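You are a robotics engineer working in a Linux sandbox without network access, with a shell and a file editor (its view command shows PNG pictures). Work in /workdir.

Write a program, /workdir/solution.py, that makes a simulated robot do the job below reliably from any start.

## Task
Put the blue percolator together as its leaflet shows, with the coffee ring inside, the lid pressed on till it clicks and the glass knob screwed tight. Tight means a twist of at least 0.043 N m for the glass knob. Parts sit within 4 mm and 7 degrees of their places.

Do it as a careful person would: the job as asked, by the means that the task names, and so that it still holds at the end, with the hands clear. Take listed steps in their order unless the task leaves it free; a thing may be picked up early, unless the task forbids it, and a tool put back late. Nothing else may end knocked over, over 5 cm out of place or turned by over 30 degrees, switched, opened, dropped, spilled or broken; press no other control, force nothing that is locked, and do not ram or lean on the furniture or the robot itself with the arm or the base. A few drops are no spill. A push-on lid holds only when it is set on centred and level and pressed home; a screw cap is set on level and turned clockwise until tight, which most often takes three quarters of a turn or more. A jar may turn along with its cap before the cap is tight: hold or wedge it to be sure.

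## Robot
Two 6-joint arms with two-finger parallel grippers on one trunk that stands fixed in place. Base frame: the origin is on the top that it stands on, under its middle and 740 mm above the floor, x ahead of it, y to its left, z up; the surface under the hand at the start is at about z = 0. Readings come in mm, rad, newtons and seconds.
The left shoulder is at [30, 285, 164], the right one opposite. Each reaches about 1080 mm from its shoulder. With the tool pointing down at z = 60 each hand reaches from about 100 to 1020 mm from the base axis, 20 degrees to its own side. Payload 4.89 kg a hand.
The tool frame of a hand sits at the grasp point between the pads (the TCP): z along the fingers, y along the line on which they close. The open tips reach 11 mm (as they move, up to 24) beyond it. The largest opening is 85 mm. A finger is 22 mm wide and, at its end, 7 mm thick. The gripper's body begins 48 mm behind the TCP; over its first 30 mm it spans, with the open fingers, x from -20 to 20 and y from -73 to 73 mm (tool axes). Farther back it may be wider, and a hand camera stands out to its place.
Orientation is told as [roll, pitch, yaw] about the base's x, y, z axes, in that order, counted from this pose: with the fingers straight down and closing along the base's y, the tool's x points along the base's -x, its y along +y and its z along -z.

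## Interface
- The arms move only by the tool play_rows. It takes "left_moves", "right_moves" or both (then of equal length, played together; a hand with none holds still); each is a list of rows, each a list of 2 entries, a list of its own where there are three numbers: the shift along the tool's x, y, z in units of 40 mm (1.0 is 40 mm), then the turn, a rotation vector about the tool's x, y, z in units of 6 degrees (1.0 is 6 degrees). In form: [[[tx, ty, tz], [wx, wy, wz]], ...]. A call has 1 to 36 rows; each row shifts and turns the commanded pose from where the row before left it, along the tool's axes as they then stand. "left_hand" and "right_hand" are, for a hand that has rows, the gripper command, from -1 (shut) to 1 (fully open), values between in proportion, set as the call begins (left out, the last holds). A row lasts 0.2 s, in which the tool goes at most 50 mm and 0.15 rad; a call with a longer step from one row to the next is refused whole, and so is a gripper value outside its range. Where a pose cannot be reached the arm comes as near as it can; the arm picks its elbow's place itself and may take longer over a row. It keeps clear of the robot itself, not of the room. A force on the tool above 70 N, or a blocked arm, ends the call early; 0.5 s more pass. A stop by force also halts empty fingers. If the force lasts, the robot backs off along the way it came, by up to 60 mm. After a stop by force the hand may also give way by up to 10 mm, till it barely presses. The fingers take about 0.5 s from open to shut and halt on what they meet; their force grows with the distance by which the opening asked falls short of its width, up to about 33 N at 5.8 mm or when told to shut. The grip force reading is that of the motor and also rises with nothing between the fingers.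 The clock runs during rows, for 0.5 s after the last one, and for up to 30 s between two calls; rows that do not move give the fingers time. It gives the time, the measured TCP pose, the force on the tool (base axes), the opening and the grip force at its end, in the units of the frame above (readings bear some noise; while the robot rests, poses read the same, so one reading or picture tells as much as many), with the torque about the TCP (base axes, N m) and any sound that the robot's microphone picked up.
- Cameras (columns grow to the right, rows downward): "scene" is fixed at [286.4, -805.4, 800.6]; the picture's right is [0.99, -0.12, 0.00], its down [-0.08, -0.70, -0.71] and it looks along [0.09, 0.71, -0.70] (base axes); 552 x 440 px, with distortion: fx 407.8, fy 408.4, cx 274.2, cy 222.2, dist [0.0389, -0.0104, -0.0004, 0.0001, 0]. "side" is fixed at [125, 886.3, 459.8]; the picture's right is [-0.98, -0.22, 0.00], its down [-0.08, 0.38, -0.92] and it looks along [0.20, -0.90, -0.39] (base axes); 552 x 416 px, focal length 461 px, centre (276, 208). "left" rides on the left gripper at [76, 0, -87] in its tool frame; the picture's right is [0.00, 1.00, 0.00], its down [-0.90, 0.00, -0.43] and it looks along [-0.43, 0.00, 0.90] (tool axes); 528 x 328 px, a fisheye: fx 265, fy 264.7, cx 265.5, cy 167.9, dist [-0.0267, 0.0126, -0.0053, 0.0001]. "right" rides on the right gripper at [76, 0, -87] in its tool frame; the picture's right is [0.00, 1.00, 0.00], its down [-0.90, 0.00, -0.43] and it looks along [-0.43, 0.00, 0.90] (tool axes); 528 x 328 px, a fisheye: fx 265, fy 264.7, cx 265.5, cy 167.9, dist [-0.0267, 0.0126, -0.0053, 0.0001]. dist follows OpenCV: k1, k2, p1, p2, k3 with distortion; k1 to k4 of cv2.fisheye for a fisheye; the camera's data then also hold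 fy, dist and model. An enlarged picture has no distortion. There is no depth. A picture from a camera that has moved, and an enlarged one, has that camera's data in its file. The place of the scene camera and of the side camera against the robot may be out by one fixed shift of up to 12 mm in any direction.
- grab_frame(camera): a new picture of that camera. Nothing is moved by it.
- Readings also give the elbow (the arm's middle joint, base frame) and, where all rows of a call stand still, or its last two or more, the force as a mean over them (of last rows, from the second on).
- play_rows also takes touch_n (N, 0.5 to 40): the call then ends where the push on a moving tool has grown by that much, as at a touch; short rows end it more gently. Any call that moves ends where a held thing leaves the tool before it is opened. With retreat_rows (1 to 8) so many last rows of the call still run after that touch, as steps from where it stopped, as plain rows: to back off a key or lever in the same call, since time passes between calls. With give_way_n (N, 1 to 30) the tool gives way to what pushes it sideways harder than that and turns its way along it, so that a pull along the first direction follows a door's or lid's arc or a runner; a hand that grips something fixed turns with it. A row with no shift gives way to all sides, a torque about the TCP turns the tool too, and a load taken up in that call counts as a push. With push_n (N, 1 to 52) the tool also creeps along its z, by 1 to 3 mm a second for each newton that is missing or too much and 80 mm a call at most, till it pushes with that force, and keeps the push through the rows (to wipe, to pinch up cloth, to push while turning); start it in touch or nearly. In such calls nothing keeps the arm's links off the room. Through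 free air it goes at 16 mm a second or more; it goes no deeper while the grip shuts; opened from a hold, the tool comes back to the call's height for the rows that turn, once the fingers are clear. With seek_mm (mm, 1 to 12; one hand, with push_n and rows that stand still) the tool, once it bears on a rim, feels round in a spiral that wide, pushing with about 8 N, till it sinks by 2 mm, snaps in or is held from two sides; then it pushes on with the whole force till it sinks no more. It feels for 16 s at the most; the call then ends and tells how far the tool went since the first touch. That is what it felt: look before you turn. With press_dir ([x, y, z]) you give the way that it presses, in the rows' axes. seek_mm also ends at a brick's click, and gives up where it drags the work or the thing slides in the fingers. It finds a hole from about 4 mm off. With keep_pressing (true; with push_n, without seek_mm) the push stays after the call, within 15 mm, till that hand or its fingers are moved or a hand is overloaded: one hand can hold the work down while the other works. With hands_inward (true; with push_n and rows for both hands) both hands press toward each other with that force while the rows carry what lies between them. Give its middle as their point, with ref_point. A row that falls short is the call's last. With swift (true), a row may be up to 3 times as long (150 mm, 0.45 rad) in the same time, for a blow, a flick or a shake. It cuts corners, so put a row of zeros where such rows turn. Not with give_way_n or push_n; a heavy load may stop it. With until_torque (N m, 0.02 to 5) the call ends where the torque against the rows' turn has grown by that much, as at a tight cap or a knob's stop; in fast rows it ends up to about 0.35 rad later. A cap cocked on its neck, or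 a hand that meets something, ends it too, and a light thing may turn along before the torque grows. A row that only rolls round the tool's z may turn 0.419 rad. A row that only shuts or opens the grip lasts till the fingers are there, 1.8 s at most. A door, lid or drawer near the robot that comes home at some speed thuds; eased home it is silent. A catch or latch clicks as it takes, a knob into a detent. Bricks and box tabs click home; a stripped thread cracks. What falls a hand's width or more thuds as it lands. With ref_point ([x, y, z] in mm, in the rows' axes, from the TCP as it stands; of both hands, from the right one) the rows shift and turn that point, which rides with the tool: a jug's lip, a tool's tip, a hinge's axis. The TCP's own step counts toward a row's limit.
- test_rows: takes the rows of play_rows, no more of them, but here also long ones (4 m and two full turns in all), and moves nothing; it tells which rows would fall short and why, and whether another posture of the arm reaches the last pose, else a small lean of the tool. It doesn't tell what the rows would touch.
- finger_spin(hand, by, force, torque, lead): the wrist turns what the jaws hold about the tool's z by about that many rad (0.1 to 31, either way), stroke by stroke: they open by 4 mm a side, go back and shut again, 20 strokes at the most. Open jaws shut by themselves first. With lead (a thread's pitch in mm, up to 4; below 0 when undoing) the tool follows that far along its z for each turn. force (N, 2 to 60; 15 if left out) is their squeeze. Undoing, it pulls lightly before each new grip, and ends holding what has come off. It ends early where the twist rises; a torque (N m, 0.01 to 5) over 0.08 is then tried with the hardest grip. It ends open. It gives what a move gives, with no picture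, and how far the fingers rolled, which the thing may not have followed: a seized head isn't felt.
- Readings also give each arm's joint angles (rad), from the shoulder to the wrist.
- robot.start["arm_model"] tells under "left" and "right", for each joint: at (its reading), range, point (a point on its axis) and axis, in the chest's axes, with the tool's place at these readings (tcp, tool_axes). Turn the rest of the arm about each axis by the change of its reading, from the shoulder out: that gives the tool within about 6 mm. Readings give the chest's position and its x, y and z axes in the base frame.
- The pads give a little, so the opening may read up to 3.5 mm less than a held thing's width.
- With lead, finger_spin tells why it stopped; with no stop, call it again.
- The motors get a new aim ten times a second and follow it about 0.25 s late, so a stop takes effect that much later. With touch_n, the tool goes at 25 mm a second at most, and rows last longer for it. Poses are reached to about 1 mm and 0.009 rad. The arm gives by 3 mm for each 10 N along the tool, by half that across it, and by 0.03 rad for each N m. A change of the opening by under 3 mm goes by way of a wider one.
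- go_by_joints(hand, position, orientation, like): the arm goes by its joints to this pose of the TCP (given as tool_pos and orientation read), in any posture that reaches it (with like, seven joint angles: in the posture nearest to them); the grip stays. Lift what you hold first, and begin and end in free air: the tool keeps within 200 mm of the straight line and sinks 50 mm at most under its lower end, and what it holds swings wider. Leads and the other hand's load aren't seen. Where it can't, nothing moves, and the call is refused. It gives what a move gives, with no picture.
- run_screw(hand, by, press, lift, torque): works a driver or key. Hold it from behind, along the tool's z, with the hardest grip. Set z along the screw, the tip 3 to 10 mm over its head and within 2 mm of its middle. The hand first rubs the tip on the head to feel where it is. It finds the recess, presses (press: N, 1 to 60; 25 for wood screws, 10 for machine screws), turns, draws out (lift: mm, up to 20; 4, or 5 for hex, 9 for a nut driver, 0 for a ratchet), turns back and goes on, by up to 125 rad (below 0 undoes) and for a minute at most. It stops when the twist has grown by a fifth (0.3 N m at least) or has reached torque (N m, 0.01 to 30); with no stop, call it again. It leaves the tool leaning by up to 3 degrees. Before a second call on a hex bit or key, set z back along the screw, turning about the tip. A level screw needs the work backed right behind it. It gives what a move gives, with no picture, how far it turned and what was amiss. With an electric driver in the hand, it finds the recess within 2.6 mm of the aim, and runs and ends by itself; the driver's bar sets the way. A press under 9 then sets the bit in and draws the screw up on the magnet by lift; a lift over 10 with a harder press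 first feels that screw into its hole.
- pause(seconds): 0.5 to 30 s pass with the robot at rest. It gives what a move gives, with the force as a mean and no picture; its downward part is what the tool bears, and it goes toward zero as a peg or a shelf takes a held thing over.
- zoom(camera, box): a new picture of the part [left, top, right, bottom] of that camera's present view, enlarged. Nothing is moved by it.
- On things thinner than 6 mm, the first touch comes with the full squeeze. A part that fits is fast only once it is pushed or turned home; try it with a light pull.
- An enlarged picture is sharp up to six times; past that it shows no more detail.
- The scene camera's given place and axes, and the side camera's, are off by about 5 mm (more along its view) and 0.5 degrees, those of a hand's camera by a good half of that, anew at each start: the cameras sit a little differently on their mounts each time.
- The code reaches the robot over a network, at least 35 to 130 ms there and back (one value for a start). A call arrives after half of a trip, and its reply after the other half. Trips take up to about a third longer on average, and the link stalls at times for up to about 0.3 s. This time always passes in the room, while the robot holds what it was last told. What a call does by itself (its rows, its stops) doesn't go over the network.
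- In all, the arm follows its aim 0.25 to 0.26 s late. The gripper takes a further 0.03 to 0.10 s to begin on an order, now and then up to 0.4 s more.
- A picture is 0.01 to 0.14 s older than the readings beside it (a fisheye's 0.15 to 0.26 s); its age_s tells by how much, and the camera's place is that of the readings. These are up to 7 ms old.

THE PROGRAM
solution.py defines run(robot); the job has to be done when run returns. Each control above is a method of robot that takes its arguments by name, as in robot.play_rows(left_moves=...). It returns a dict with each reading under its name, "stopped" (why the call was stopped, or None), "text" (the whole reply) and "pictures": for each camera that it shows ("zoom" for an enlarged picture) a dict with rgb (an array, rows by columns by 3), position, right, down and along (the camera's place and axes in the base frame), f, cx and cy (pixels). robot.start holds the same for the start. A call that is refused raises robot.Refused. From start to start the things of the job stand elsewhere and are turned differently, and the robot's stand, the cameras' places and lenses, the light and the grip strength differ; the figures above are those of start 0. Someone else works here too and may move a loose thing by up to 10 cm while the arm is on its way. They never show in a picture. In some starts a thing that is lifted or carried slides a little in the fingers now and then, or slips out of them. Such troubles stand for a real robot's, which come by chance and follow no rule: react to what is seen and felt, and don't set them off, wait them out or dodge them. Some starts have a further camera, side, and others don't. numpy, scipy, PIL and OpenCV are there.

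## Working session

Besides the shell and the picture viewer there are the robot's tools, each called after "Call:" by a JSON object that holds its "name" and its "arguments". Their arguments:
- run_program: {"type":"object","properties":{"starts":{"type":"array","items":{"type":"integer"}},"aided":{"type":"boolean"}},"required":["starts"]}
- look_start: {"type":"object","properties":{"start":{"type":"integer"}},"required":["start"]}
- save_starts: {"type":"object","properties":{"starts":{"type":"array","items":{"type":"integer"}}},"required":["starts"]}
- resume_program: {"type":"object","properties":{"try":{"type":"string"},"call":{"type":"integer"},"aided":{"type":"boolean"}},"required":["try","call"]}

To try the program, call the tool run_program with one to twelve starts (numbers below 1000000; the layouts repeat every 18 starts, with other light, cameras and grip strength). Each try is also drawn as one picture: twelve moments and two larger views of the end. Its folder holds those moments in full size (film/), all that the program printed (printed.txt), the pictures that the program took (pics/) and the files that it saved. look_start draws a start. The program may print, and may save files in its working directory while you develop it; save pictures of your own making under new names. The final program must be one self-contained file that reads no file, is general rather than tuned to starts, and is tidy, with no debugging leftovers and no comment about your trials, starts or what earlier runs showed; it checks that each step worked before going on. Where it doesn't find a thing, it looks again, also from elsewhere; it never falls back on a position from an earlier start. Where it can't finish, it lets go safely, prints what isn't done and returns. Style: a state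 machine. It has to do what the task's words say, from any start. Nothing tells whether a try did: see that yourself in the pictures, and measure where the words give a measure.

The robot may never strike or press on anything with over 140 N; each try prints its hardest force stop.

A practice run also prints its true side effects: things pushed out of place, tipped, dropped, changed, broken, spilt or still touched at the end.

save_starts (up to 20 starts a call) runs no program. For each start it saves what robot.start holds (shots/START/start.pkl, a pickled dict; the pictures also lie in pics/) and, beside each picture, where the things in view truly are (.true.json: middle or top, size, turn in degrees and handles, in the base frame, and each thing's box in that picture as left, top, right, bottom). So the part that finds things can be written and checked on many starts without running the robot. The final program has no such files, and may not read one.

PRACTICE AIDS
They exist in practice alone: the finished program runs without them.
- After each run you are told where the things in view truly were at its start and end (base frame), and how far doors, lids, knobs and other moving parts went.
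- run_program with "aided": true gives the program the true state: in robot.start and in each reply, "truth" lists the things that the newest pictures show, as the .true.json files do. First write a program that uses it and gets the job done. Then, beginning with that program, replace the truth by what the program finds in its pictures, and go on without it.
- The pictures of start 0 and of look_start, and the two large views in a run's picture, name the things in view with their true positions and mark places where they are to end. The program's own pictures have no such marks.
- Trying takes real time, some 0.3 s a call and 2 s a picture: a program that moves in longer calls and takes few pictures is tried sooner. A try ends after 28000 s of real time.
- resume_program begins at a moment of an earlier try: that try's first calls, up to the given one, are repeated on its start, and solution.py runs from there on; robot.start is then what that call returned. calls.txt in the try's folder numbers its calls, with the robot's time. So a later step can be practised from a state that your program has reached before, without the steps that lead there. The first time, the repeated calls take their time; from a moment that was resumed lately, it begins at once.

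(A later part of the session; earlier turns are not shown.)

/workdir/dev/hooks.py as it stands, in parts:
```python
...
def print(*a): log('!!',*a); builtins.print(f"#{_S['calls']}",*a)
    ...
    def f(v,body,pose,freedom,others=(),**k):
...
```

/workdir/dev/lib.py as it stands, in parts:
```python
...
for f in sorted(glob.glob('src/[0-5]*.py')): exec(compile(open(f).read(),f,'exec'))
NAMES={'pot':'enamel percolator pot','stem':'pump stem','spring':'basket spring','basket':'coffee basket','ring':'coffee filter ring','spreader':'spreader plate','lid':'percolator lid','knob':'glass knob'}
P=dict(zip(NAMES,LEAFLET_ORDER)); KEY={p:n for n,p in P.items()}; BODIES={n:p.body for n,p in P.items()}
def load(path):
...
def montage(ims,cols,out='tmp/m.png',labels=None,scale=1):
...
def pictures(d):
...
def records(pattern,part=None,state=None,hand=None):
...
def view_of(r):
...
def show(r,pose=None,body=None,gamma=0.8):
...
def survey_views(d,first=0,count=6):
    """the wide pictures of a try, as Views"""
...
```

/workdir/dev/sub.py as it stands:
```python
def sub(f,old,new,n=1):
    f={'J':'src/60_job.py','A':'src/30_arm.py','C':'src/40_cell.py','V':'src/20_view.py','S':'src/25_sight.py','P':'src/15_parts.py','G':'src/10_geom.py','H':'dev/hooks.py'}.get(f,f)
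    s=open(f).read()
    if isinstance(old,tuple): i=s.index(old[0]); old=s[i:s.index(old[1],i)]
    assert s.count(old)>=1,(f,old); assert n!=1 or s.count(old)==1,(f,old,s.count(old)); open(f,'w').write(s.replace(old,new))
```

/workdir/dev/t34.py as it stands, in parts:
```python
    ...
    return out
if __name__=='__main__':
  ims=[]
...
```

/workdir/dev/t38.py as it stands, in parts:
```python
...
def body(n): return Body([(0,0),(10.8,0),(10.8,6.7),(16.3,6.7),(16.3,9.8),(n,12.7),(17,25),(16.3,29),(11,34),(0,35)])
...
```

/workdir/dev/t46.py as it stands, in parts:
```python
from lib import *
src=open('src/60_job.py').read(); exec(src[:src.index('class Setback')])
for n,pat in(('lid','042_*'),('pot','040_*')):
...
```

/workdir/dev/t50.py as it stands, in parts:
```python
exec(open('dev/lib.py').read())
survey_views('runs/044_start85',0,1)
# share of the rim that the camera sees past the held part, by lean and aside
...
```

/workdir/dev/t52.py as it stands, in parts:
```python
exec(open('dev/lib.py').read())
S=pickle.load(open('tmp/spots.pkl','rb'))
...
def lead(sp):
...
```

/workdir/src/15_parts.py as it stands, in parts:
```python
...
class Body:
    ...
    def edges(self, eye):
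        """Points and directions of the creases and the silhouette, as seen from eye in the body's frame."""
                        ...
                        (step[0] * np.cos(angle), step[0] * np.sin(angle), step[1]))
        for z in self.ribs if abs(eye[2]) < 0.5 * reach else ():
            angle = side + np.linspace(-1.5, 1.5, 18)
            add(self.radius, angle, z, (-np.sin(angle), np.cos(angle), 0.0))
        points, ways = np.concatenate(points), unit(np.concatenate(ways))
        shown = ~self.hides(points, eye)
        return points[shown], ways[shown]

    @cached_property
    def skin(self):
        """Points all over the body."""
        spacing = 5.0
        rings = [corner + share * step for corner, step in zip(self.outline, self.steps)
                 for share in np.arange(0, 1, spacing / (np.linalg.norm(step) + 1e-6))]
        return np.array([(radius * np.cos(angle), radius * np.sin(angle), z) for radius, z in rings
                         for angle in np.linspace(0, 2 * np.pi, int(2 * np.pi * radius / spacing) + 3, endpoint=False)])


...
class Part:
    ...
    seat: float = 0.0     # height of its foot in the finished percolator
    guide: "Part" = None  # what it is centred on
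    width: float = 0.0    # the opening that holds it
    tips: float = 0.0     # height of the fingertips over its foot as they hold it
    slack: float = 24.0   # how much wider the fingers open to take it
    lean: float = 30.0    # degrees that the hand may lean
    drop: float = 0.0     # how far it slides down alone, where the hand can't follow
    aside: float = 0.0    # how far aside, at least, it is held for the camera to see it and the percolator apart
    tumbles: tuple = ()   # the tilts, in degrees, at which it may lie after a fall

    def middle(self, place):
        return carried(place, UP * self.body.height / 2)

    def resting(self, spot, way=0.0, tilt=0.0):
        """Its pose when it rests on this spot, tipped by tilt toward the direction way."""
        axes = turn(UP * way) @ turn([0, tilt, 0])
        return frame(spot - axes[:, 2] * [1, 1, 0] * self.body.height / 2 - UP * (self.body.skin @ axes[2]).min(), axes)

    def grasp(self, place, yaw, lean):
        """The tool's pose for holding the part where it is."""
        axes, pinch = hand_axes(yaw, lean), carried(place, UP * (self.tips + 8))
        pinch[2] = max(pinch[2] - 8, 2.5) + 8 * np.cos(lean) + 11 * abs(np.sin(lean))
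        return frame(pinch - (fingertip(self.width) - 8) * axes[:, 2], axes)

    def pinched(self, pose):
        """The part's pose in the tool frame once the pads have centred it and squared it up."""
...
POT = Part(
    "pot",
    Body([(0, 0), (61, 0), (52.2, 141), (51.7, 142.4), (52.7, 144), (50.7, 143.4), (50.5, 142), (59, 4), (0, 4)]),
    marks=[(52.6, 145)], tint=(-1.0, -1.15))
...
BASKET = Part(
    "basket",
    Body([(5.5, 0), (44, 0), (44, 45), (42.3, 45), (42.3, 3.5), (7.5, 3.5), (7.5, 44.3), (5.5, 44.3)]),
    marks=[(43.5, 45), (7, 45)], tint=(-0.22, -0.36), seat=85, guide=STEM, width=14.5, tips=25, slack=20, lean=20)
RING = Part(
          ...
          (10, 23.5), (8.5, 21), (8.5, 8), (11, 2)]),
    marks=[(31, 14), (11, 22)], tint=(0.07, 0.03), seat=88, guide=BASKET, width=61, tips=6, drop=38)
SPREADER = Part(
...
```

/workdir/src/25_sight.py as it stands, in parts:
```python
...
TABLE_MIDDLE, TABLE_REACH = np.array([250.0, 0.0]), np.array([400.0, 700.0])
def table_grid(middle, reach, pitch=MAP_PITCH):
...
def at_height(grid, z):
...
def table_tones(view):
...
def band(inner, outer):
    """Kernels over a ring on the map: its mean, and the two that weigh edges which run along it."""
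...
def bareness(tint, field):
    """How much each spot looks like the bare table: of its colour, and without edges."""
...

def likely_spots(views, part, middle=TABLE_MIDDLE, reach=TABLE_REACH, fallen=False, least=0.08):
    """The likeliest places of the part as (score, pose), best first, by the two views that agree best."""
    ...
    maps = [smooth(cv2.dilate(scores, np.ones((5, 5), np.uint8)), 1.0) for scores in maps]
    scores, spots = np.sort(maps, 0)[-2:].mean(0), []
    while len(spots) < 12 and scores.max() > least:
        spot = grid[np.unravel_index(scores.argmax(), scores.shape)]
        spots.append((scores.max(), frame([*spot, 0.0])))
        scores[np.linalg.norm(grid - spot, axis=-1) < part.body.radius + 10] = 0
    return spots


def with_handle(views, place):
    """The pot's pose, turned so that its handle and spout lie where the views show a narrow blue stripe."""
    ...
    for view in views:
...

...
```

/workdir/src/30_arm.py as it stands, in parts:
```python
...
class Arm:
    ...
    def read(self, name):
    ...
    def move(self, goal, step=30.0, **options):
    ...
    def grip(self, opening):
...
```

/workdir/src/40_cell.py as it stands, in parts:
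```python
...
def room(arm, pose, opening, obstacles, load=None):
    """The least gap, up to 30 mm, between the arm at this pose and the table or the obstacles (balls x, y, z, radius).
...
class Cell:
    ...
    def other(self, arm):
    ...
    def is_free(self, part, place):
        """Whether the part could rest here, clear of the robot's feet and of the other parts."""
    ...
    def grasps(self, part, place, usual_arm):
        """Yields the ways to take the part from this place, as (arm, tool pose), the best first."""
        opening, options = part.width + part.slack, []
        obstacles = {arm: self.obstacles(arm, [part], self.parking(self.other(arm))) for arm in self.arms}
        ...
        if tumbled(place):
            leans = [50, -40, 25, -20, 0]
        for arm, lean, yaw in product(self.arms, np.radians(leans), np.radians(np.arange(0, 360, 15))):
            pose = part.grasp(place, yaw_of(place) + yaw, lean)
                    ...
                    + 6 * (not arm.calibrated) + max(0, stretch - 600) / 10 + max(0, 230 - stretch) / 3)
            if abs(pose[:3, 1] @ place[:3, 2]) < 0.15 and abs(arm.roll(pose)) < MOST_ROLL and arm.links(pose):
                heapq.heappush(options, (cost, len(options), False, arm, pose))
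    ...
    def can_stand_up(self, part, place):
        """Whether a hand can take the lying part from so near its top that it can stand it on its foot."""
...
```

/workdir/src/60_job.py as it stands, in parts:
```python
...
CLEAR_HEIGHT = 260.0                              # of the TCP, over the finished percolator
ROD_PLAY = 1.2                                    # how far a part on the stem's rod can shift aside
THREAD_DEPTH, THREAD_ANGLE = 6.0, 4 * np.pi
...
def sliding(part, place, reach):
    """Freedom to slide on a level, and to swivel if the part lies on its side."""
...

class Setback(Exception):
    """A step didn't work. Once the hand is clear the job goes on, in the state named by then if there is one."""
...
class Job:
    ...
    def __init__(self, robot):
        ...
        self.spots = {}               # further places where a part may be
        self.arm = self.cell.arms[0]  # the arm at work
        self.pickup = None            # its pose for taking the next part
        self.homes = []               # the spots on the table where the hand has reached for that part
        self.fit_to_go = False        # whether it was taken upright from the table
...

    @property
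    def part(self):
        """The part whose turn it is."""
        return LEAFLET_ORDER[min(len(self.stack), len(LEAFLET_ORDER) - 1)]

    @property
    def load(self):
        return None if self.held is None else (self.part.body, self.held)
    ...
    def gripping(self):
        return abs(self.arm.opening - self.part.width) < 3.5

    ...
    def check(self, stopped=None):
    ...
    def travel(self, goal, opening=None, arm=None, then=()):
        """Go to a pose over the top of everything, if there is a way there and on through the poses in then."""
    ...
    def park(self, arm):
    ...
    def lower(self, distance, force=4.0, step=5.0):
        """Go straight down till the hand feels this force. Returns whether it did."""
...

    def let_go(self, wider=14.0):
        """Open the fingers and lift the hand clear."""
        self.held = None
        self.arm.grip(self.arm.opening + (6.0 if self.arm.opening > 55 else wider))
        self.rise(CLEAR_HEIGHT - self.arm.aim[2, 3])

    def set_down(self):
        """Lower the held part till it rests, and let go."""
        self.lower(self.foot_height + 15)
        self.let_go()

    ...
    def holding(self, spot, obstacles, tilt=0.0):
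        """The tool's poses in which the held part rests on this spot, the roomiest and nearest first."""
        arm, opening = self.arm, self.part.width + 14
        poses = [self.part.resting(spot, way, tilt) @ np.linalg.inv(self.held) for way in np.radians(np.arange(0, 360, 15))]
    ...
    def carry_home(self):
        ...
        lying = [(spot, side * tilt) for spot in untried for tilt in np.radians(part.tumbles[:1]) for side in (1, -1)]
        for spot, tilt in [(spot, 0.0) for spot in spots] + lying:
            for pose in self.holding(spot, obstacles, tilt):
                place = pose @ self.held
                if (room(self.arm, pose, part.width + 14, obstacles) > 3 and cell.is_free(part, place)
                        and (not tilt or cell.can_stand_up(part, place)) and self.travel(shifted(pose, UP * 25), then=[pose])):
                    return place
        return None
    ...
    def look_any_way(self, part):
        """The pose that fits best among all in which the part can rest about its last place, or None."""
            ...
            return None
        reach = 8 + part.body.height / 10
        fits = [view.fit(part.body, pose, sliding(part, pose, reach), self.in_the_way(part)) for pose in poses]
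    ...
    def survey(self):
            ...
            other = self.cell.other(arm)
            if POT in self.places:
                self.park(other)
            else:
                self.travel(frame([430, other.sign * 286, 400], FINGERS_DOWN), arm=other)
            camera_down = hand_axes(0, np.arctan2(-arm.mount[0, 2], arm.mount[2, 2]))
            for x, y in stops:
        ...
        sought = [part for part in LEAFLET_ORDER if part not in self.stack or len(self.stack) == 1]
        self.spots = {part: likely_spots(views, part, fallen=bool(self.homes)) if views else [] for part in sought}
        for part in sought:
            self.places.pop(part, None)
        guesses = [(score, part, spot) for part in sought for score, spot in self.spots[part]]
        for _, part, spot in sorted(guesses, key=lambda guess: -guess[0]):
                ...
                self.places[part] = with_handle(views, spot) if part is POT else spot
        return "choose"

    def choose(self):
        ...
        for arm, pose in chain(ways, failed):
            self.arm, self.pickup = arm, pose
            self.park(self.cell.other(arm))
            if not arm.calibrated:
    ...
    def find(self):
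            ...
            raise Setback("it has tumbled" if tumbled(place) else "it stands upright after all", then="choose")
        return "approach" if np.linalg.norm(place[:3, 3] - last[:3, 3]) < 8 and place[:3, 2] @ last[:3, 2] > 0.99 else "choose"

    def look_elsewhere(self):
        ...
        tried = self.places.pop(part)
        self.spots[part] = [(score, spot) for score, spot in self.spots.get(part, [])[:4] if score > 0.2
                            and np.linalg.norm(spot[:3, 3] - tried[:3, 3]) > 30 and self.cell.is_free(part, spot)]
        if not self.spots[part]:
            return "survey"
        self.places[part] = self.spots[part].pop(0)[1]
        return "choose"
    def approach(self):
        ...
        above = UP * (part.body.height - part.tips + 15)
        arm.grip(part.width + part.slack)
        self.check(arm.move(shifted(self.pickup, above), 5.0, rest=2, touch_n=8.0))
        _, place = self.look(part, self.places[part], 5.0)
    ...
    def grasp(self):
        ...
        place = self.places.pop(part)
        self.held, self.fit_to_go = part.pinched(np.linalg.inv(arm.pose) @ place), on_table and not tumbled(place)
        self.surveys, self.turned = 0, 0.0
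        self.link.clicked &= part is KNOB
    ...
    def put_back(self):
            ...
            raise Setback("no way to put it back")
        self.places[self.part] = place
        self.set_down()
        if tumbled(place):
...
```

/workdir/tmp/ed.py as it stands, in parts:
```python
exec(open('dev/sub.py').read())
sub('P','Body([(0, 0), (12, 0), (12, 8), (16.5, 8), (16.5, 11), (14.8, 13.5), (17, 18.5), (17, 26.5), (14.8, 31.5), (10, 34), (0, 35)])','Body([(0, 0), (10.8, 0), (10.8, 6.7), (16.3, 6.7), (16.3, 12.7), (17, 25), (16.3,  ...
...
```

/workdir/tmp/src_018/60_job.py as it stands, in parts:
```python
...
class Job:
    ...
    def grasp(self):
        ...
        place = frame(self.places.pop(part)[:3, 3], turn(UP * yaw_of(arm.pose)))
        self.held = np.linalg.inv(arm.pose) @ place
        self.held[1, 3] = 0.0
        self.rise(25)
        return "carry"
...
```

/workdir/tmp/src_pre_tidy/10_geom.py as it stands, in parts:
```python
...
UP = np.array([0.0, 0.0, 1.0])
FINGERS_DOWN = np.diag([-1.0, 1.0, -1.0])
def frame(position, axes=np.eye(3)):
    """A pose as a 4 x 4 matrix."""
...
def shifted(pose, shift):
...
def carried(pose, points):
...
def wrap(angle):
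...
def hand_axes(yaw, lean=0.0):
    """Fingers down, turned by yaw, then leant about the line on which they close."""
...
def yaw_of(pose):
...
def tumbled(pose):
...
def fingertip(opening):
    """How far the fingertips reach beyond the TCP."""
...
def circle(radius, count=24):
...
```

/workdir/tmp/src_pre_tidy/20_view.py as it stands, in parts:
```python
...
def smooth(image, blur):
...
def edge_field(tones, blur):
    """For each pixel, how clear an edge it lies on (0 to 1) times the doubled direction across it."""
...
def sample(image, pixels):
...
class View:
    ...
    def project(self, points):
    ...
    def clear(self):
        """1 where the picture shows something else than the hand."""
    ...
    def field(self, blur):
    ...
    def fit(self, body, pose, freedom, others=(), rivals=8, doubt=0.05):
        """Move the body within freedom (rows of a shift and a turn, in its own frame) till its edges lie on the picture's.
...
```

```bash
cd /workdir && python3 - <<'E'
exec(open('dev/sub.py').read())
sub('J',('        guesses = [(score','        return "choose"'),'''        for part in sorted(sought, key=lambda part: -lead(self.spots[part])):
            free = [spot for _, spot in self.spots[part] if self.cell.is_free(part, spot)]
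            if free:
                self.places[part] = with_handle(views, free[0]) if part is POT else free[0]
''')
sub('S','''def with_handle(''','''def lead(spots):
    """How far the likeliest of the spots is ahead of the next."""
    first, second, *_ = [score for score, _ in spots] + [0.0, 0.0]
    return first - second


def with_handle(''')
E
cat > dev/t53.py <<'E'
exec(open('dev/lib.py').read())
cases=[('runs/044_start85',k,n,(309,283)) for k,n in (('141_left',6),('194_left',8),('232_left',6))]
def views_from(d,name,n):
    survey_views(d,0,1)
    fs=[f for c,f in sorted(pictures(d).items()) if 'zoom' not in f]
    return survey_views(d,[i for i,f in enumerate(fs) if name in f][0],n)
C=[(d,views_from(d,k,n),t) for d,k,n,t in cases]
for s in (72,73,75,77,78):
    d=f'runs/045_start{s}'; _,a,b,T=pickle.load(open(d+'/surveys.pkl','rb'))[0]
    C.append((d,survey_views(d,7,6),T['coffee basket']['centre'][:2]))
def blob(view,part,grid,z=55,r=24,o=(62,78)):
    pixels=view.project(at_height(grid,z)); tones,clear=sample(view.tones,pixels),sample(view.clear,pixels)
    bare=bareness((tones-table_tones(view))[...,1:],edge_field(tones,0.8)*clear[...,None])
    return (cv2.filter2D((1-bare)*clear,-1,band(-9,r)[0])*cv2.filter2D(bare*clear,-1,band(*o)[0])**2).astype(np.float32)
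if __name__=='__main__':
  grid=table_grid(TABLE_MIDDLE,TABLE_REACH); ims=[]
  for d,V,t in C:
    maps=[smooth(cv2.dilate(blob(v,BASKET,grid),np.ones((5,5),np.uint8)),1.0) for v in V]
    sc=np.sort(maps,0)[-2:].mean(0); im=cv2.cvtColor((sc.T*500).clip(0,255).astype(np.uint8),cv2.COLOR_GRAY2BGR)
    cv2.circle(im,(int((t[1]+700)/2),int((t[0]+150)/2)),22,(0,0,255)); ims.append(im)
    out=[]
    for k in range(8):
        spot=grid[np.unravel_index(sc.argmax(),sc.shape)]; e=np.linalg.norm(spot-t); out.append(f"{sc.max():.2f}"+(f"*{e:.0f}" if e<50 else '')); sc[np.linalg.norm(grid-spot,axis=-1)<54]=0
    print(d,out)
  montage(ims,3,'tmp/v.png',scale=0.7)
E
python3 dev/t53.py
```

```text
runs/044_start85 ['0.61', '0.54', '0.49', '0.46', '0.46', '0.39*27', '0.37', '0.33*28']
runs/044_start85 ['0.64', '0.56', '0.53', '0.51', '0.48*9', '0.48', '0.45', '0.42*50']
runs/044_start85 ['0.63', '0.51', '0.51', '0.45', '0.45*16', '0.44', '0.39', '0.38']
runs/045_start72 ['0.63', '0.59', '0.55', '0.48*4', '0.48', '0.46', '0.38', '0.38']
runs/045_start73 ['0.60', '0.59', '0.54', '0.51', '0.49', '0.46*35', '0.42', '0.40']
runs/045_start75 ['0.60*26', '0.58', '0.56', '0.53', '0.44', '0.40', '0.38', '0.34']
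runs/045_start77 ['0.61', '0.46', '0.44', '0.40*14', '0.38', '0.38', '0.35', '0.35']
runs/045_start78 ['0.66', '0.51', '0.50', '0.46', '0.42', '0.39*28', '0.39', '0.36']
```

View /workdir/tmp/v.png

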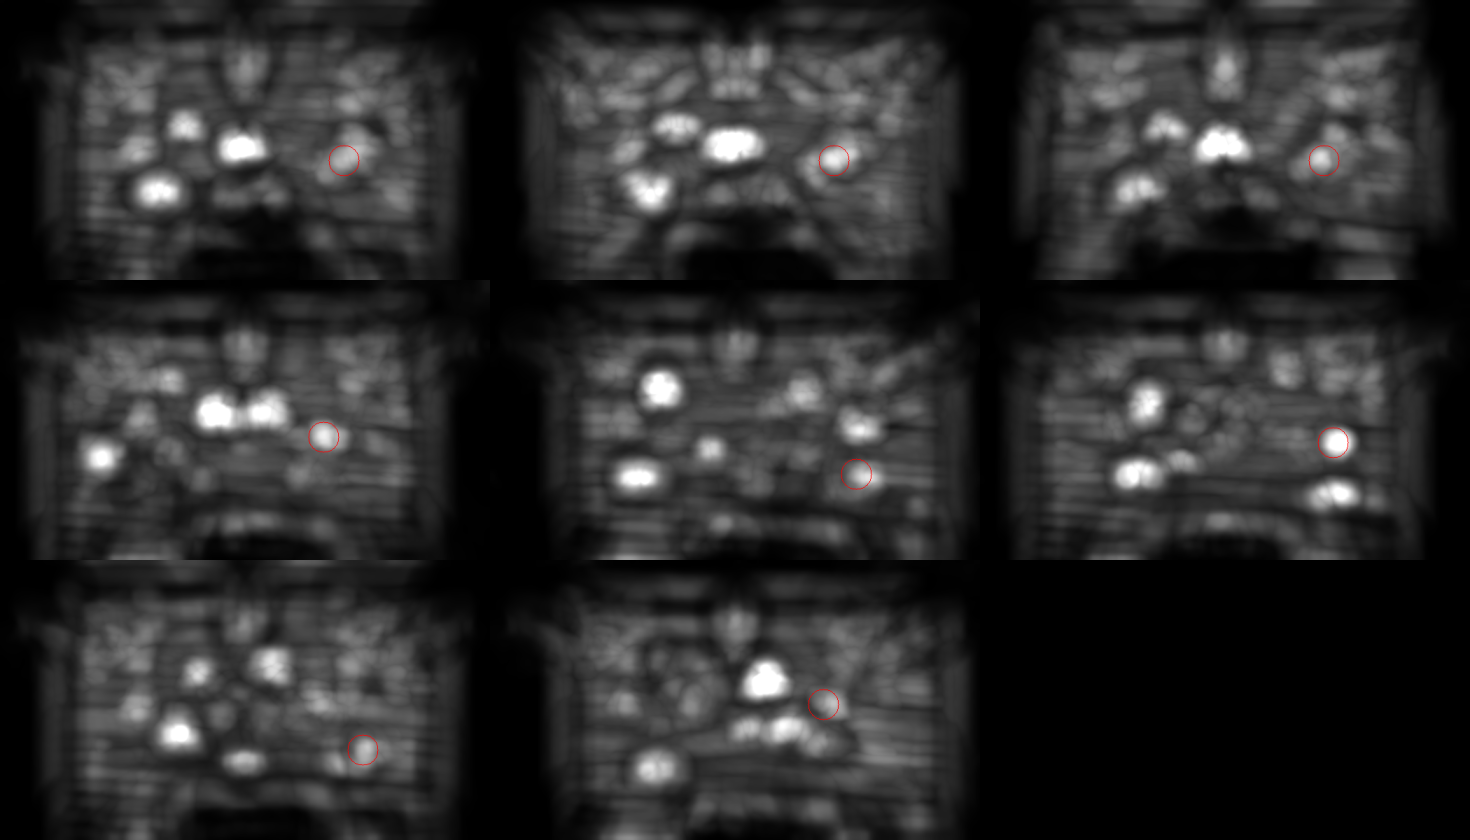

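```bash
cd /workdir && cat > dev/t54.py <<'E'
__name__='x'
exec(open('dev/t53.py').read())
def lying(view,part,grid,tilt,blur=1.5):
    """edge agreement of the lying part, for each spot and way"""
    out=[]
    flat=at_height(grid,0)
    for way in np.radians(np.arange(0,180,15)):
        pose=part.resting(np.zeros(3),way,tilt)
        tot=np.zeros(grid.shape[:2],np.float32)
        T=12
        for i in range(0,grid.shape[0],T):
            for j in range(0,grid.shape[1],T):
                tile=flat[i:i+T,j:j+T]; mid=tile.mean((0,1)); place=shifted(pose,mid)
                if sample(view.clear,view.project([mid+UP*40]))[0]<0.5: continue
                pts,across=view.edges(part.body,place)
                if len(pts)<20: continue
                px=view.project(carried(pose,pts[::3])+tile[:,:,None])
                tot[i:i+T,j:j+T]=(sample(view.field(blur),px)*across[::3]).sum((-1,-2))/len(pts[::3])
        out.append(tot)
    return np.array(out)
def busy(view,grid,z=44,r=36,o=(62,80),k=0.06):
    tones=smooth(view.tones,0.8)
    g=np.sqrt((cv2.Scharr(tones,cv2.CV_32F,1,0)**2+cv2.Scharr(tones,cv2.CV_32F,0,1)**2).sum(-1))/32
    pixels=view.project(at_height(grid,z)); clear=sample(view.clear,pixels)
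    b=sample(g**2/(g**2+k**2),pixels)
    return np.maximum(cv2.filter2D(b*clear,-1,band(-9,r)[0])-cv2.filter2D(1-(1-b)*clear,-1,band(*o)[0]),0).astype(np.float32)
def report(sc,grid,t,d,gain):
    im=cv2.cvtColor((cv2.resize(sc.T,(700,400))*gain).clip(0,255).astype(np.uint8),cv2.COLOR_GRAY2BGR)
    cv2.circle(im,(int((t[1]+700)/2),int((t[0]+150)/2)),22,(0,0,255)); out=[]
    for k in range(8):
        spot=grid[np.unravel_index(sc.argmax(),sc.shape)]; e=np.linalg.norm(spot-t); out.append(f"{sc.max():.2f}"+(f"*{e:.0f}" if e<50 else '')); sc[np.linalg.norm(grid-spot,axis=-1)<54]=0
    print(d,out,flush=True); return im
if sys.argv[1]=='busy':
  grid=table_grid(TABLE_MIDDLE,TABLE_REACH)
  for n in (2,3):
    ims=[report(np.sort([busy(v,grid) for v in V],0)[-n:].mean(0),grid,t,d,700) for d,V,t in C]
  montage(ims,3,'tmp/v.png',scale=0.7)
else:
  grid=table_grid(TABLE_MIDDLE,TABLE_REACH,6); ims=[]
  for d,V,t in C[::2]:
    t0=time.time()
    ims.append(report(np.sort([lying(v,BASKET,grid,np.pi/2) for v in V],0)[-3:].mean(0).max(0),grid,t,d,700)); print(time.time()-t0)
  montage(ims,2,'tmp/v2.png',scale=0.7)
E
python3 dev/t54.py busy; python3 dev/t54.py model
```

```text
Traceback (most recent call last):
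  File "/workdir/dev/t54.py", line 2, in <module>
    exec(open('dev/t53.py').read())
    ~~~~^^^^^^^^^^^^^^^^^^^^^^^^^^^
  File "<string>", line 1, in <module>
  File "<string>", line 4, in <module>
  File "src/15_parts.py", line 64, in <module>
    @dataclass(eq=False)
     ~~~~~~~~~^^^^^^^^^^
AttributeError: 'NoneType' object has no attribute '__dict__'. Did you mean: '__dir__'?
Traceback (most recent call last):
  File "/workdir/dev/t54.py", line 2, in <module>
    exec(open('dev/t53.py').read())
    ~~~~^^^^^^^^^^^^^^^^^^^^^^^^^^^
  File "<string>", line 1, in <module>
  File "<string>", line 4, in <module>
  File "src/15_parts.py", line 64, in <module>
    @dataclass(eq=False)
     ~~~~~~~~~^^^^^^^^^^
AttributeError: 'NoneType' object has no attribute '__dict__'. Did you mean: '__dir__'?
```

```bash
cd /workdir && sed -i "1d" dev/t54.py && sed -i "1s/.*/exec(open('dev\/t53.py').read().split('if __name__')[0])/" dev/t54.py && python3 dev/t54.py busy; python3 dev/t54.py model
```

```text
runs/044_start85 ['0.49', '0.43', '0.39', '0.36', '0.35', '0.34', '0.33', '0.32']
runs/044_start85 ['0.50', '0.40', '0.38', '0.38', '0.37', '0.35', '0.35', '0.34']
runs/044_start85 ['0.47', '0.43', '0.41', '0.35', '0.32', '0.29', '0.29', '0.29']
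runs/045_start72 ['0.50', '0.40', '0.40', '0.40', '0.37', '0.36', '0.36', '0.34']
runs/045_start73 ['0.51', '0.49', '0.47', '0.40', '0.39', '0.38*44', '0.38', '0.37']
runs/045_start75 ['0.51', '0.44', '0.42', '0.39', '0.37', '0.37', '0.35', '0.35']
runs/045_start77 ['0.58', '0.46', '0.41', '0.38', '0.37', '0.36', '0.35', '0.34']
runs/045_start78 ['0.52', '0.48', '0.48', '0.45', '0.41', '0.39', '0.37', '0.36']
runs/044_start85 ['0.48', '0.38', '0.37', '0.34', '0.30', '0.30', '0.30', '0.27']
runs/044_start85 ['0.49', '0.38', '0.33', '0.33*48', '0.30', '0.30', '0.30', '0.29']
runs/044_start85 ['0.42', '0.39', '0.33', '0.29', '0.27', '0.26', '0.25', '0.24']
runs/045_start72 ['0.47', '0.38', '0.34', '0.32', '0.30', '0.30', '0.30', '0.29']
runs/045_start73 ['0.47', '0.45', '0.44', '0.37', '0.36', '0.34', '0.33', '0.32']
runs/045_start75 ['0.48', '0.40', '0.37', '0.35', '0.34*11', '0.33', '0.31', '0.31']
runs/045_start77 ['0.53', '0.44', '0.37', '0.36', '0.34', '0.30', '0.29', '0.28']
runs/045_start78 ['0.48', '0.45', '0.44', '0.38', '0.37', '0.35', '0.33', '0.31']
runs/044_start85 ['0.33', '0.30', '0.30', '0.29', '0.29', '0.28', '0.28', '0.28']
78.567636013031
runs/044_start85 ['0.37', '0.31', '0.31', '0.28', '0.28', '0.28*6', '0.27', '0.27']
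70.53850054740906
runs/045_start73 ['0.37*5', '0.34', '0.33', '0.32', '0.31', '0.31', '0.31', '0.31']
77.23847460746765
runs/045_start77 ['0.45*2', '0.35', '0.34', '0.34', '0.33', '0.32', '0.31', '0.31']
77.27933645248413
```

```bash
cd /workdir && cat > dev/t55.py <<'E'
exec(open('dev/t54.py').read().split("if sys.argv")[0])
def contrast(view,k):
    tones=smooth(view.tones,0.8)
    g=(cv2.Scharr(tones,cv2.CV_32F,1,0)**2+cv2.Scharr(tones,cv2.CV_32F,0,1)**2).sum(-1)/32**2
    return g/(g+k**2)
def novelty(view,old,grid,z=35,r=40,k=0.05,dil=7):
    new=np.maximum(contrast(view,k)-cv2.dilate(contrast(old,k),np.ones((dil,dil),np.uint8)),0)*view.clear
    return cv2.filter2D(sample(new,view.project(at_height(grid,z))),-1,band(-9,r)[0])
grid=table_grid(TABLE_MIDDLE,TABLE_REACH)
C=[C[0]]+C[3:]
O=[survey_views(d,0,6) for d,_,_ in C]
print([[np.linalg.norm(a.pose[:3,3]-b.pose[:3,3]).round(1) for a,b in zip(V,o)] for (d,V,t),o in zip(C,O)][:2])
for n,k,z,r in ((2,.05,35,40),(3,.05,35,40),(3,.03,35,50),(3,.03,44,50)):
    print(n,k,z,r)
    ims=[report(np.sort([novelty(v,w,grid,z,r,k) for v,w in zip(V,o)],0)[-n:].mean(0),grid,t,d,900) for (d,V,t),o in zip(C,O)]
montage(ims,3,'tmp/v.png',scale=0.7)
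E
python3 dev/t55.py
```

```text
[[np.float64(1.4), np.float64(0.9), np.float64(2.4), np.float64(2.3), np.float64(0.6), np.float64(3.0)], [np.float64(1.6), np.float64(1.2), np.float64(1.4), np.float64(2.3), np.float64(1.6), np.float64(3.8)]]
2 0.05 35 40
runs/044_start85 ['0.35', '0.30', '0.28*13', '0.27', '0.26', '0.24', '0.22', '0.21']
runs/045_start72 ['0.37', '0.33', '0.29*27', '0.28', '0.27', '0.26*29', '0.25', '0.24']
runs/045_start73 ['0.25*48', '0.22', '0.22*35', '0.21', '0.21', '0.20', '0.18', '0.16']
runs/045_start75 ['0.39', '0.38*36', '0.37', '0.27', '0.27', '0.26*22', '0.25', '0.23']
runs/045_start77 ['0.32', '0.29', '0.26', '0.26*15', '0.25', '0.24', '0.23', '0.21']
runs/045_start78 ['0.29*28', '0.22', '0.21', '0.21', '0.20', '0.19*27', '0.18', '0.17']
3 0.05 35 40
runs/044_start85 ['0.24*13', '0.23', '0.20', '0.20', '0.20', '0.18', '0.16', '0.16*46']
runs/045_start72 ['0.27*27', '0.24', '0.24*31', '0.22', '0.19', '0.18*38', '0.18', '0.17']
runs/045_start73 ['0.21*45', '0.20*32', '0.15', '0.14', '0.14', '0.14', '0.13', '0.13']
runs/045_start75 ['0.35*39', '0.26*18', '0.26', '0.24', '0.19', '0.18', '0.18*41', '0.17']
runs/045_start77 ['0.23*19', '0.21', '0.20', '0.20', '0.20', '0.19', '0.18*36', '0.17']
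runs/045_start78 ['0.25*29', '0.17*26', '0.15', '0.15', '0.15', '0.15', '0.14', '0.13']
3 0.03 35 50
runs/044_start85 ['0.21', '0.15', '0.15*10', '0.14', '0.14', '0.12', '0.11', '0.11']
runs/045_start72 ['0.22', '0.21*3', '0.16', '0.16', '0.15', '0.15', '0.14', '0.13']
runs/045_start73 ['0.17*20', '0.14*39', '0.13', '0.12', '0.12', '0.11', '0.11', '0.11']
runs/045_start75 ['0.25*27', '0.23', '0.20*28', '0.18', '0.17*42', '0.16', '0.14', '0.14']
runs/045_start77 ['0.18', '0.18*16', '0.15*43', '0.14', '0.13', '0.13', '0.12*40', '0.12']
runs/045_start78 ['0.18*14', '0.14', '0.14', '0.13', '0.12', '0.12', '0.11', '0.11*40']
3 0.03 44 50
runs/044_start85 ['0.20', '0.15*7', '0.14', '0.13', '0.13', '0.12', '0.11', '0.10']
runs/045_start72 ['0.22', '0.22*4', '0.16', '0.15', '0.15', '0.14', '0.13', '0.12']
runs/045_start73 ['0.16*22', '0.16', '0.14*35', '0.12', '0.12', '0.11', '0.11', '0.10']
runs/045_start75 ['0.25*20', '0.23', '0.20*35', '0.17', '0.16*44', '0.13', '0.13', '0.13']
runs/045_start77 ['0.18', '0.18*17', '0.13', '0.12', '0.12*39', '0.12', '0.11*43', '0.11']
runs/045_start78 ['0.19*10', '0.14', '0.13', '0.12', '0.11', '0.11', '0.10', '0.10']
```

View /workdir/tmp/v.png

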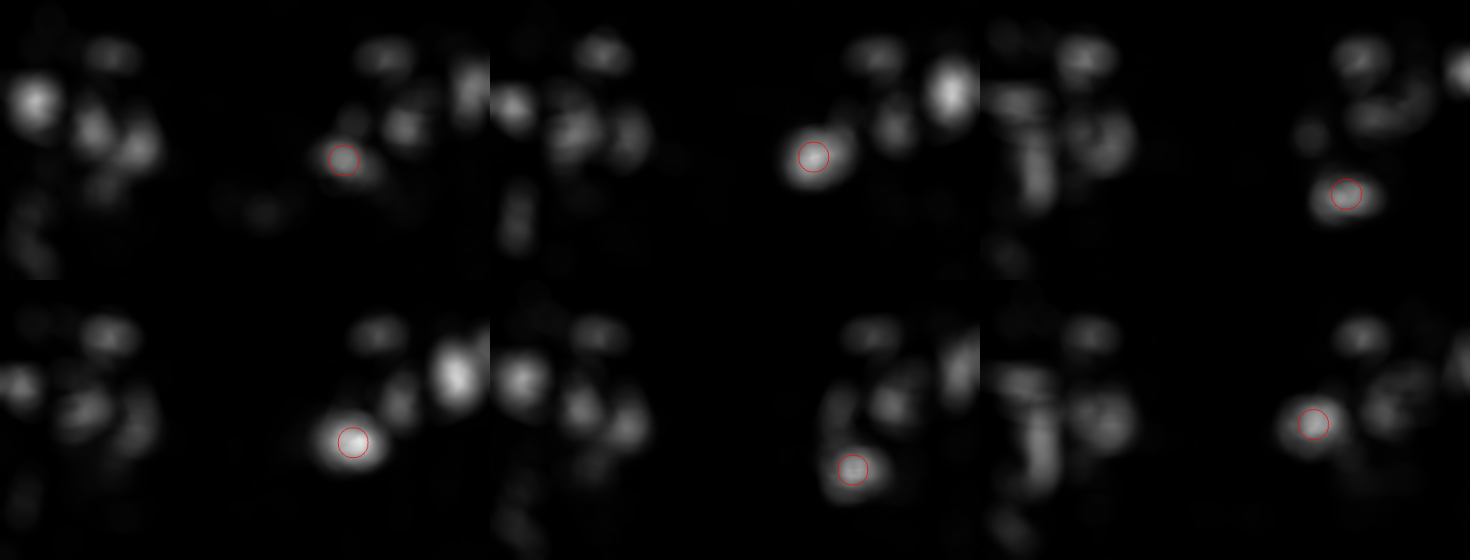

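```bash
cd /workdir && cat > dev/t56.py <<'E'
exec(open('dev/lib.py').read())
s=open('src/60_job.py').read(); exec(s[:s.index('class Setback')])
R=[r for r in records('045*',state=['wheel']) if r['thing']['tilt']==90]
rng=np.random.default_rng(0); ims=[]
for r in R:
    v=view_of(r); mid=BASKET.middle(r['place'])*[1,1,0]; ax=r['place'][:3,2]; w0=np.arctan2(ax[1],ax[0])
    a=rng.uniform(0,6.3); spot=mid+22*np.array([np.cos(a),np.sin(a),0]); t0=time.time()
    poses=[BASKET.resting(spot,w,np.pi/2) for w in np.radians(np.arange(0,360,20))]+[BASKET.resting(spot)]
    fits=[v.fit(BASKET.body,p,sliding(BASKET,p,float(sys.argv[1]))) for p in poses]
    best,q=max(fits[:-1],key=lambda f:f[1]); b=best[:3,2]
    two=[v.fit(BASKET.body,p,sliding(BASKET,p,4))[1] for p in (BASKET.resting(BASKET.middle(best)*[1,1,0],np.arctan2(b[1],b[0])+k+(0 if b@ax>0 else np.pi),np.pi/2) for k in (0,np.pi))]
    print(r['run'][-2:],r['kind'],r['d'],f"q {q:.2f} upright {fits[-1][1]:.2f} err",(BASKET.middle(best)-mid)[:2].round(),'ang',round(np.degrees(wrap(np.arctan2(b[1],b[0])-w0))),'right/wrong',np.round(two,2),round(time.time()-t0))
    ims.append(show(r,best))
montage(ims,7,'tmp/v.png',scale=0.42)
E
python3 dev/t56.py 28
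```

```text
72 side 0 q 0.52 upright 0.07 err [-0.  0.] ang 0 right/wrong [0.52 0.52] 6
72 side 150 q 0.56 upright 0.08 err [-1. -0.] ang 0 right/wrong [0.56 0.44] 7
72 side -150 q 0.40 upright 0.06 err [-1. -0.] ang -2 right/wrong [0.4  0.36] 7
72 side 220 q 0.57 upright 0.09 err [-1.  0.] ang 0 right/wrong [0.57 0.45] 7
72 face 110 q 0.55 upright 0.11 err [-1. -0.] ang 0 right/wrong [0.55 0.44] 8
72 face -110 q 0.41 upright 0.08 err [-1. -0.] ang -4 right/wrong [0.41 0.32] 9
73 side 0 q 0.62 upright 0.02 err [0. 0.] ang 180 right/wrong [0.62 0.62] 7
73 side 150 q 0.58 upright 0.06 err [ 0. -0.] ang 0 right/wrong [0.58 0.44] 7
73 side -150 q 0.45 upright 0.06 err [-1.  1.] ang 2 right/wrong [0.45 0.4 ] 7
73 side 220 q 0.53 upright 0.09 err [ 0. -0.] ang 0 right/wrong [0.53 0.45] 8
73 side -220 q 0.47 upright 0.06 err [0. 1.] ang 0 right/wrong [0.47 0.36] 8
73 face 110 q 0.52 upright 0.10 err [-0. -0.] ang 0 right/wrong [0.52 0.42] 9
73 face -110 q 0.44 upright 0.09 err [1. 1.] ang 0 right/wrong [0.44 0.35] 8
75 side 0 q 0.59 upright 0.05 err [0. 1.] ang 0 right/wrong [0.59 0.59] 7
75 side 150 q 0.61 upright 0.06 err [0. 1.] ang 0 right/wrong [0.61 0.47] 7
75 side 220 q 0.60 upright 0.12 err [1. 1.] ang 0 right/wrong [0.6 0.5] 7
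75 face 110 q 0.59 upright 0.13 err [0. 1.] ang 0 right/wrong [0.59 0.48] 9
75 face -110 q 0.49 upright 0.08 err [-0.  0.] ang -4 right/wrong [0.49 0.37] 9
77 side 0 q 0.46 upright 0.04 err [2. 0.] ang -180 right/wrong [0.46 0.46] 6
77 side 150 q 0.55 upright 0.09 err [ 2. -0.] ang 0 right/wrong [0.55 0.44] 7
77 side -150 q 0.43 upright 0.06 err [ 1. -0.] ang 3 right/wrong [0.43 0.36] 7
77 side 220 q 0.54 upright 0.12 err [2. 0.] ang 0 right/wrong [0.54 0.46] 8
77 side -220 q 0.44 upright 0.07 err [ 0. -0.] ang 4 right/wrong [0.43 0.34] 6
77 face 110 q 0.57 upright 0.09 err [2. 0.] ang 0 right/wrong [0.57 0.44] 7
77 face -110 q 0.46 upright 0.08 err [ 2. -1.] ang 0 right/wrong [0.46 0.36] 6
78 side 0 q 0.63 upright 0.05 err [-1. -0.] ang -180 right/wrong [0.63 0.63] 7
78 side 150 q 0.55 upright 0.08 err [-1.  0.] ang 0 right/wrong [0.55 0.46] 8
78 side -150 q 0.45 upright 0.06 err [-1. -0.] ang 1 right/wrong [0.45 0.4 ] 7
78 side 220 q 0.56 upright 0.11 err [-2.  0.] ang 0 right/wrong [0.56 0.49] 8
78 side -220 q 0.52 upright 0.08 err [-1.  1.] ang 0 right/wrong [0.52 0.35] 7
78 face 110 q 0.53 upright 0.09 err [-1.  0.] ang 0 right/wrong [0.53 0.41] 9
78 face -110 q 0.46 upright 0.07 err [-0.  2.] ang 0 right/wrong [0.46 0.33] 8
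```

```bash
cd /workdir && python3 - <<'E'
exec(open('dev/sub.py').read())
# parts
sub('P','''after a fall

''','''after a fall
    wheel: bool = False   # whether it then stands on its edge, and is taken by its ends

''')
sub('P','''    def grasp(self, place, yaw, lean):
        """The tool's pose for holding the part where it is."""
        axes, pinch = hand_axes(yaw, lean), carried(place, UP * (self.tips + 8))
        pinch[2] = max(pinch[2] - 8, 2.5) + 8 * np.cos(lean) + 11 * abs(np.sin(lean))
        return frame(pinch - (fingertip(self.width) - 8) * axes[:, 2], axes)
''','''    def on_edge(self, place):
        return self.wheel and tumbled(place)

    def span(self, place):
        """The opening that holds the part where it is."""
        return self.body.height if self.on_edge(place) else self.width

    def grasp(self, place, yaw, lean):
        """The tool's pose for holding the part where it is."""
        axes, pinch = hand_axes(yaw, lean), carried(place, UP * (self.tips + 8))
        pinch[2] = max(pinch[2] - 8, 2.5) + 8 * np.cos(lean) + 11 * abs(np.sin(lean))
        if self.on_edge(place):
            pinch = self.middle(place) - (self.body.radius - 14) * axes[:, 2]
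        return frame(pinch - (fingertip(self.span(place)) - 8) * axes[:, 2], axes)
''')
sub('P','tips=25, slack=20, lean=20)','tips=25, slack=20, lean=20,\n    tumbles=(90,), wheel=True)')
sub('P','tips=6, drop=38)','tips=6, drop=38,\n    tumbles=(90,), wheel=True)')
# view
sub('V','''    @cached_property
    def clear(self):''','''    @cached_property
    def contrast(self):
        """How strong an edge each pixel lies on, from 0 to 1."""
        tones = smooth(self.tones, 0.8)
        power = sum((cv2.Scharr(tones, cv2.CV_32F, *order) / 32) ** 2 for order in ((1, 0), (0, 1))).sum(-1)
        return power / (power + 0.03 ** 2)

    @cached_property
    def clear(self):''')
# sight
sub('S','''    scores, spots = np.sort(maps, 0)[-2:].mean(0), []
    while len(spots) < 12 and scores.max() > least:
        spot = grid[np.unravel_index(scores.argmax(), scores.shape)]
        spots.append((scores.max(), frame([*spot, 0.0])))
        scores[np.linalg.norm(grid - spot, axis=-1) < part.body.radius + 10] = 0
    return spots
''','''    return peaks(np.sort(maps, 0)[-2:].mean(0), grid, part.body.radius + 10, least)


def changed_spots(views, earlier, part):
    """The places, as (score, pose), where the views show a new thing of the part's size against earlier views from there."""
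    grid, radius, maps = table_grid(TABLE_MIDDLE, TABLE_REACH), part.body.radius, []
    for view, old in product(views, earlier):
        if np.linalg.norm((view.given - old.given)[:3, 3]) < 15:
            new_edges = np.maximum(view.contrast - cv2.dilate(old.contrast, np.ones((7, 7), np.uint8)), 0) * view.clear
            maps.append(cv2.filter2D(sample(new_edges, view.project(at_height(grid, radius))), -1, band(-9, radius + 6)[0]))
    return peaks(np.sort(maps, 0)[-3:].mean(0), grid, 2 * radius, 0.04) if maps else []
''')
sub('S','''def likely_spots(''','''def peaks(scores, grid, spacing, least):
    """The highest spots of a map as (score, pose), best first."""
    spots = []
    while len(spots) < 12 and scores.max() > least:
        spot = grid[np.unravel_index(scores.argmax(), scores.shape)]
        spots.append((scores.max(), frame([*spot, 0.0])))
        scores[np.linalg.norm(grid - spot, axis=-1) < spacing] = 0
    return spots


def likely_spots(''')
# cell
sub('C','opening, options = part.width + part.slack, []','opening, options = part.span(place) + part.slack, []')
sub('C','''            leans = [50, -40, 25, -20, 0]
''','''            leans = [0, 20] if part.wheel else [50, -40, 25, -20, 0]
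        across = place[:3, 1 if part.on_edge(place) else 2]  # square to the line on which the fingers close
''')
sub('C','abs(pose[:3, 1] @ place[:3, 2]) < 0.15','abs(pose[:3, 1] @ across) < 0.15')
# job
sub('J','''ROD_PLAY = 1.2 ''','''WHEEL_TILT, WHEEL_SLIDE = 0.65, 35.0              # a wheel is let go this far tipped, and the fingers drawn from under it
ROD_PLAY = 1.2 ''')
sub('J','''        self.arm = self.cell.arms[0]  # the arm at work
        self.pickup = None            # its pose for taking the next part
''','''        self.first_views = []         # of the table as it was
        self.arm = self.cell.arms[0]  # the arm at work
        self.pickup = None            # its pose for taking the next part
        self.span = 0.0               # the opening that then holds it
''')
sub('J','abs(self.arm.opening - self.part.width) < 3.5','abs(self.arm.opening - self.span) < 3.5')
sub('J','''    @property
    def foot_height(self):''','''    @property
    def endwise(self):
        """Whether the part is taken by its ends."""
        return self.span != self.part.width

    @property
    def foot_height(self):''')
sub('J','''    def let_go(self, wider=14.0):
        """Open the fingers and lift the hand clear."""
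        self.held = None
        self.arm.grip(self.arm.opening + (6.0 if self.arm.opening > 55 else wider))
''','''    def let_go(self, wider=14.0, draw_back=False):
        """Open the fingers and lift the hand clear."""
        self.held = None
        self.arm.grip(self.arm.opening + (6.0 if self.arm.opening > 55 else wider))
        if draw_back:
            self.check(self.arm.move(self.arm.aim @ frame(-UP * WHEEL_SLIDE), 4.0, touch_n=8.0))
''')
sub('J','''        self.lower(self.foot_height + 15)
        self.let_go()''','''        self.lower(self.foot_height + 15)
        self.let_go(draw_back=self.endwise)''')
sub('J','arm, opening = self.arm, self.part.width + 14','arm, opening = self.arm, self.span + 14')
sub('J','''        for spot, tilt in [(spot, 0.0) for spot in spots] + lying:''','''        for spot, tilt in [(spot, WHEEL_TILT * self.endwise) for spot in spots] + lying:''')
sub('J','''                if (room(self.arm, pose, part.width + 14, obstacles) > 3 and cell.is_free(part, place)
                        and (not tilt or cell.can_stand_up(part, place)) and self.travel(shifted(pose, UP * 25), then=[pose])):
''','''                if (room(self.arm, pose, self.span + 14, obstacles) > (25 if self.endwise else 3) and cell.is_free(part, place)
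                        and (not tumbled(place) or cell.can_stand_up(part, place))
                        and self.travel(shifted(pose, UP * 25), then=[pose])):
''')
sub('J','reach = 8 + part.body.height / 10','reach = 28 if part.wheel else 8 + part.body.height / 10')
sub('J','''            if POT in self.places:
                self.park(other)
            else:
                self.travel(frame([430, other.sign * 286, 400], FINGERS_DOWN), arm=other)
''','''            waiting = frame([430, other.sign * 286, 400], FINGERS_DOWN)
            if (self.surveys > 1 and POT in self.places) or not self.travel(waiting, arm=other):
                self.park(other)
''')
sub('J',('        self.spots = {part: likely_spots','        return "choose"'),'''        found = {part: likely_spots(views, part, fallen=bool(self.homes)) if views else [] for part in sought}
        for part in sought:
            self.places.pop(part, None)
        for part in sorted(sought, key=lambda part: -lead(found[part])):
            free = [spot for _, spot in found[part] if self.cell.is_free(part, spot)]
            if free:
                self.places[part] = with_handle(views, free[0]) if part is POT else free[0]
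            self.spots[part] = [spot for score, spot in found[part][:4] if score > 0.2]
        if self.homes:
            self.spots[self.part] += [spot for _, spot in changed_spots(views, self.first_views, self.part)[:3]]
        self.first_views = self.first_views or views
''')
sub('J','self.arm, self.pickup = arm, pose\n','self.arm, self.pickup, self.span = arm, pose, part.span(self.places[part])\n')
sub('J','''        return "approach" if np.linalg.norm(place[:3, 3] - last[:3, 3]) < 8 and place[:3, 2] @ last[:3, 2] > 0.99 else "choose"
''','''        if np.linalg.norm(place[:3, 3] - last[:3, 3]) > 8 or place[:3, 2] @ last[:3, 2] < 0.99:
            return "choose"
        return "inspect" if part.on_edge(place) else "approach"

    def inspect(self):
        """Look at an end of the part that stands on its edge, since nothing else shows which way is up."""
        part, hover, last = self.part, self.arm.aim, self.places[self.part]
        if not any(self.travel(shifted(hover, way * last[:3, 2])) for way in (200, -200, 130, -130)):
            raise Setback("no way to look at its ends")
        place = self.look_any_way(part)
        if place is None or not tumbled(place) or not self.travel(hover):
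            raise Setback("its ends don't show")
        self.places[part] = part.resting(part.middle(last) * [1, 1, 0], yaw_of(last), np.pi / 2) if place[:3, 2] @ last[:3, 2] > 0 \\
            else part.resting(part.middle(last) * [1, 1, 0], yaw_of(last) + np.pi, np.pi / 2)
        return "approach"
''')
sub('J','''        self.spots[part] = [(score, spot) for score, spot in self.spots.get(part, [])[:4] if score > 0.2
                            and np.linalg.norm(spot[:3, 3] - tried[:3, 3]) > 30 and self.cell.is_free(part, spot)]
''','''        self.spots[part] = [spot for spot in self.spots[part]
                            if np.linalg.norm(spot[:3, 3] - tried[:3, 3]) > 30 and self.cell.is_free(part, spot)]
''')
sub('J','self.spots[part].pop(0)[1]','self.spots[part].pop(0)')
sub('J','        arm.grip(part.width + part.slack)\n','        arm.grip(self.span + part.slack)\n')
sub('J','''        self.held, self.fit_to_go = part.pinched(np.linalg.inv(arm.pose) @ place), on_table and not tumbled(place)
''','''        held = np.linalg.inv(arm.pose) @ place
        self.held, self.fit_to_go = held if self.endwise else part.pinched(held), on_table and not tumbled(place)
''')
sub('J','''        self.places[self.part] = place
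        self.set_down()''','''        self.places[self.part] = place if tumbled(place) else frame(place[:3, 3] * [1, 1, 0])
        self.set_down()''')
E
grep -n "def inspect" -A14 src/60_job.py; grep -n "def find" -A14 src/60_job.py
```

```text
443:    def inspect(self):
444-        """Look at an end of the part that stands on its edge, since nothing else shows which way is up."""
445-        part, hover, last = self.part, self.arm.aim, self.places[self.part]
446-        if not any(self.travel(shifted(hover, way * last[:3, 2])) for way in (200, -200, 130, -130)):
447-            raise Setback("no way to look at its ends")
448-        place = self.look_any_way(part)
449-        if place is None or not tumbled(place) or not self.travel(hover):
450-            raise Setback("its ends don't show")
451-        self.places[part] = part.resting(part.middle(last) * [1, 1, 0], yaw_of(last), np.pi / 2) if place[:3, 2] @ last[:3, 2] > 0 \
452-            else part.resting(part.middle(last) * [1, 1, 0], yaw_of(last) + np.pi, np.pi / 2)
453-        return "approach"
454-
455-    def look_elsewhere(self):
456-        """Try the part's next likeliest place, or survey anew."""
457-        part = self.part
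429:    def find(self):
430-        """From above, see that the part is there, or where it has gone. Once handled, it may also have tumbled."""
431-        part, last = self.part, self.places[self.part]
432-        may_lie = self.homes and part.tumbles and part not in self.percolator
433-        place = self.look_any_way(part) if may_lie else self.look_around(part)[1]
434-        if place is None:
435-            return "look_elsewhere"
436-        self.pickup, self.places[part] = place @ np.linalg.inv(last) @ self.pickup, place
437-        if place[:3, 2] @ last[:3, 2] < 0.9:
438-            raise Setback("it has tumbled" if tumbled(place) else "it stands upright after all", then="choose")
439-        if np.linalg.norm(place[:3, 3] - last[:3, 3]) > 8 or place[:3, 2] @ last[:3, 2] < 0.99:
440-            return "choose"
441-        return "inspect" if part.on_edge(place) else "approach"
442-
443-    def inspect(self):
```

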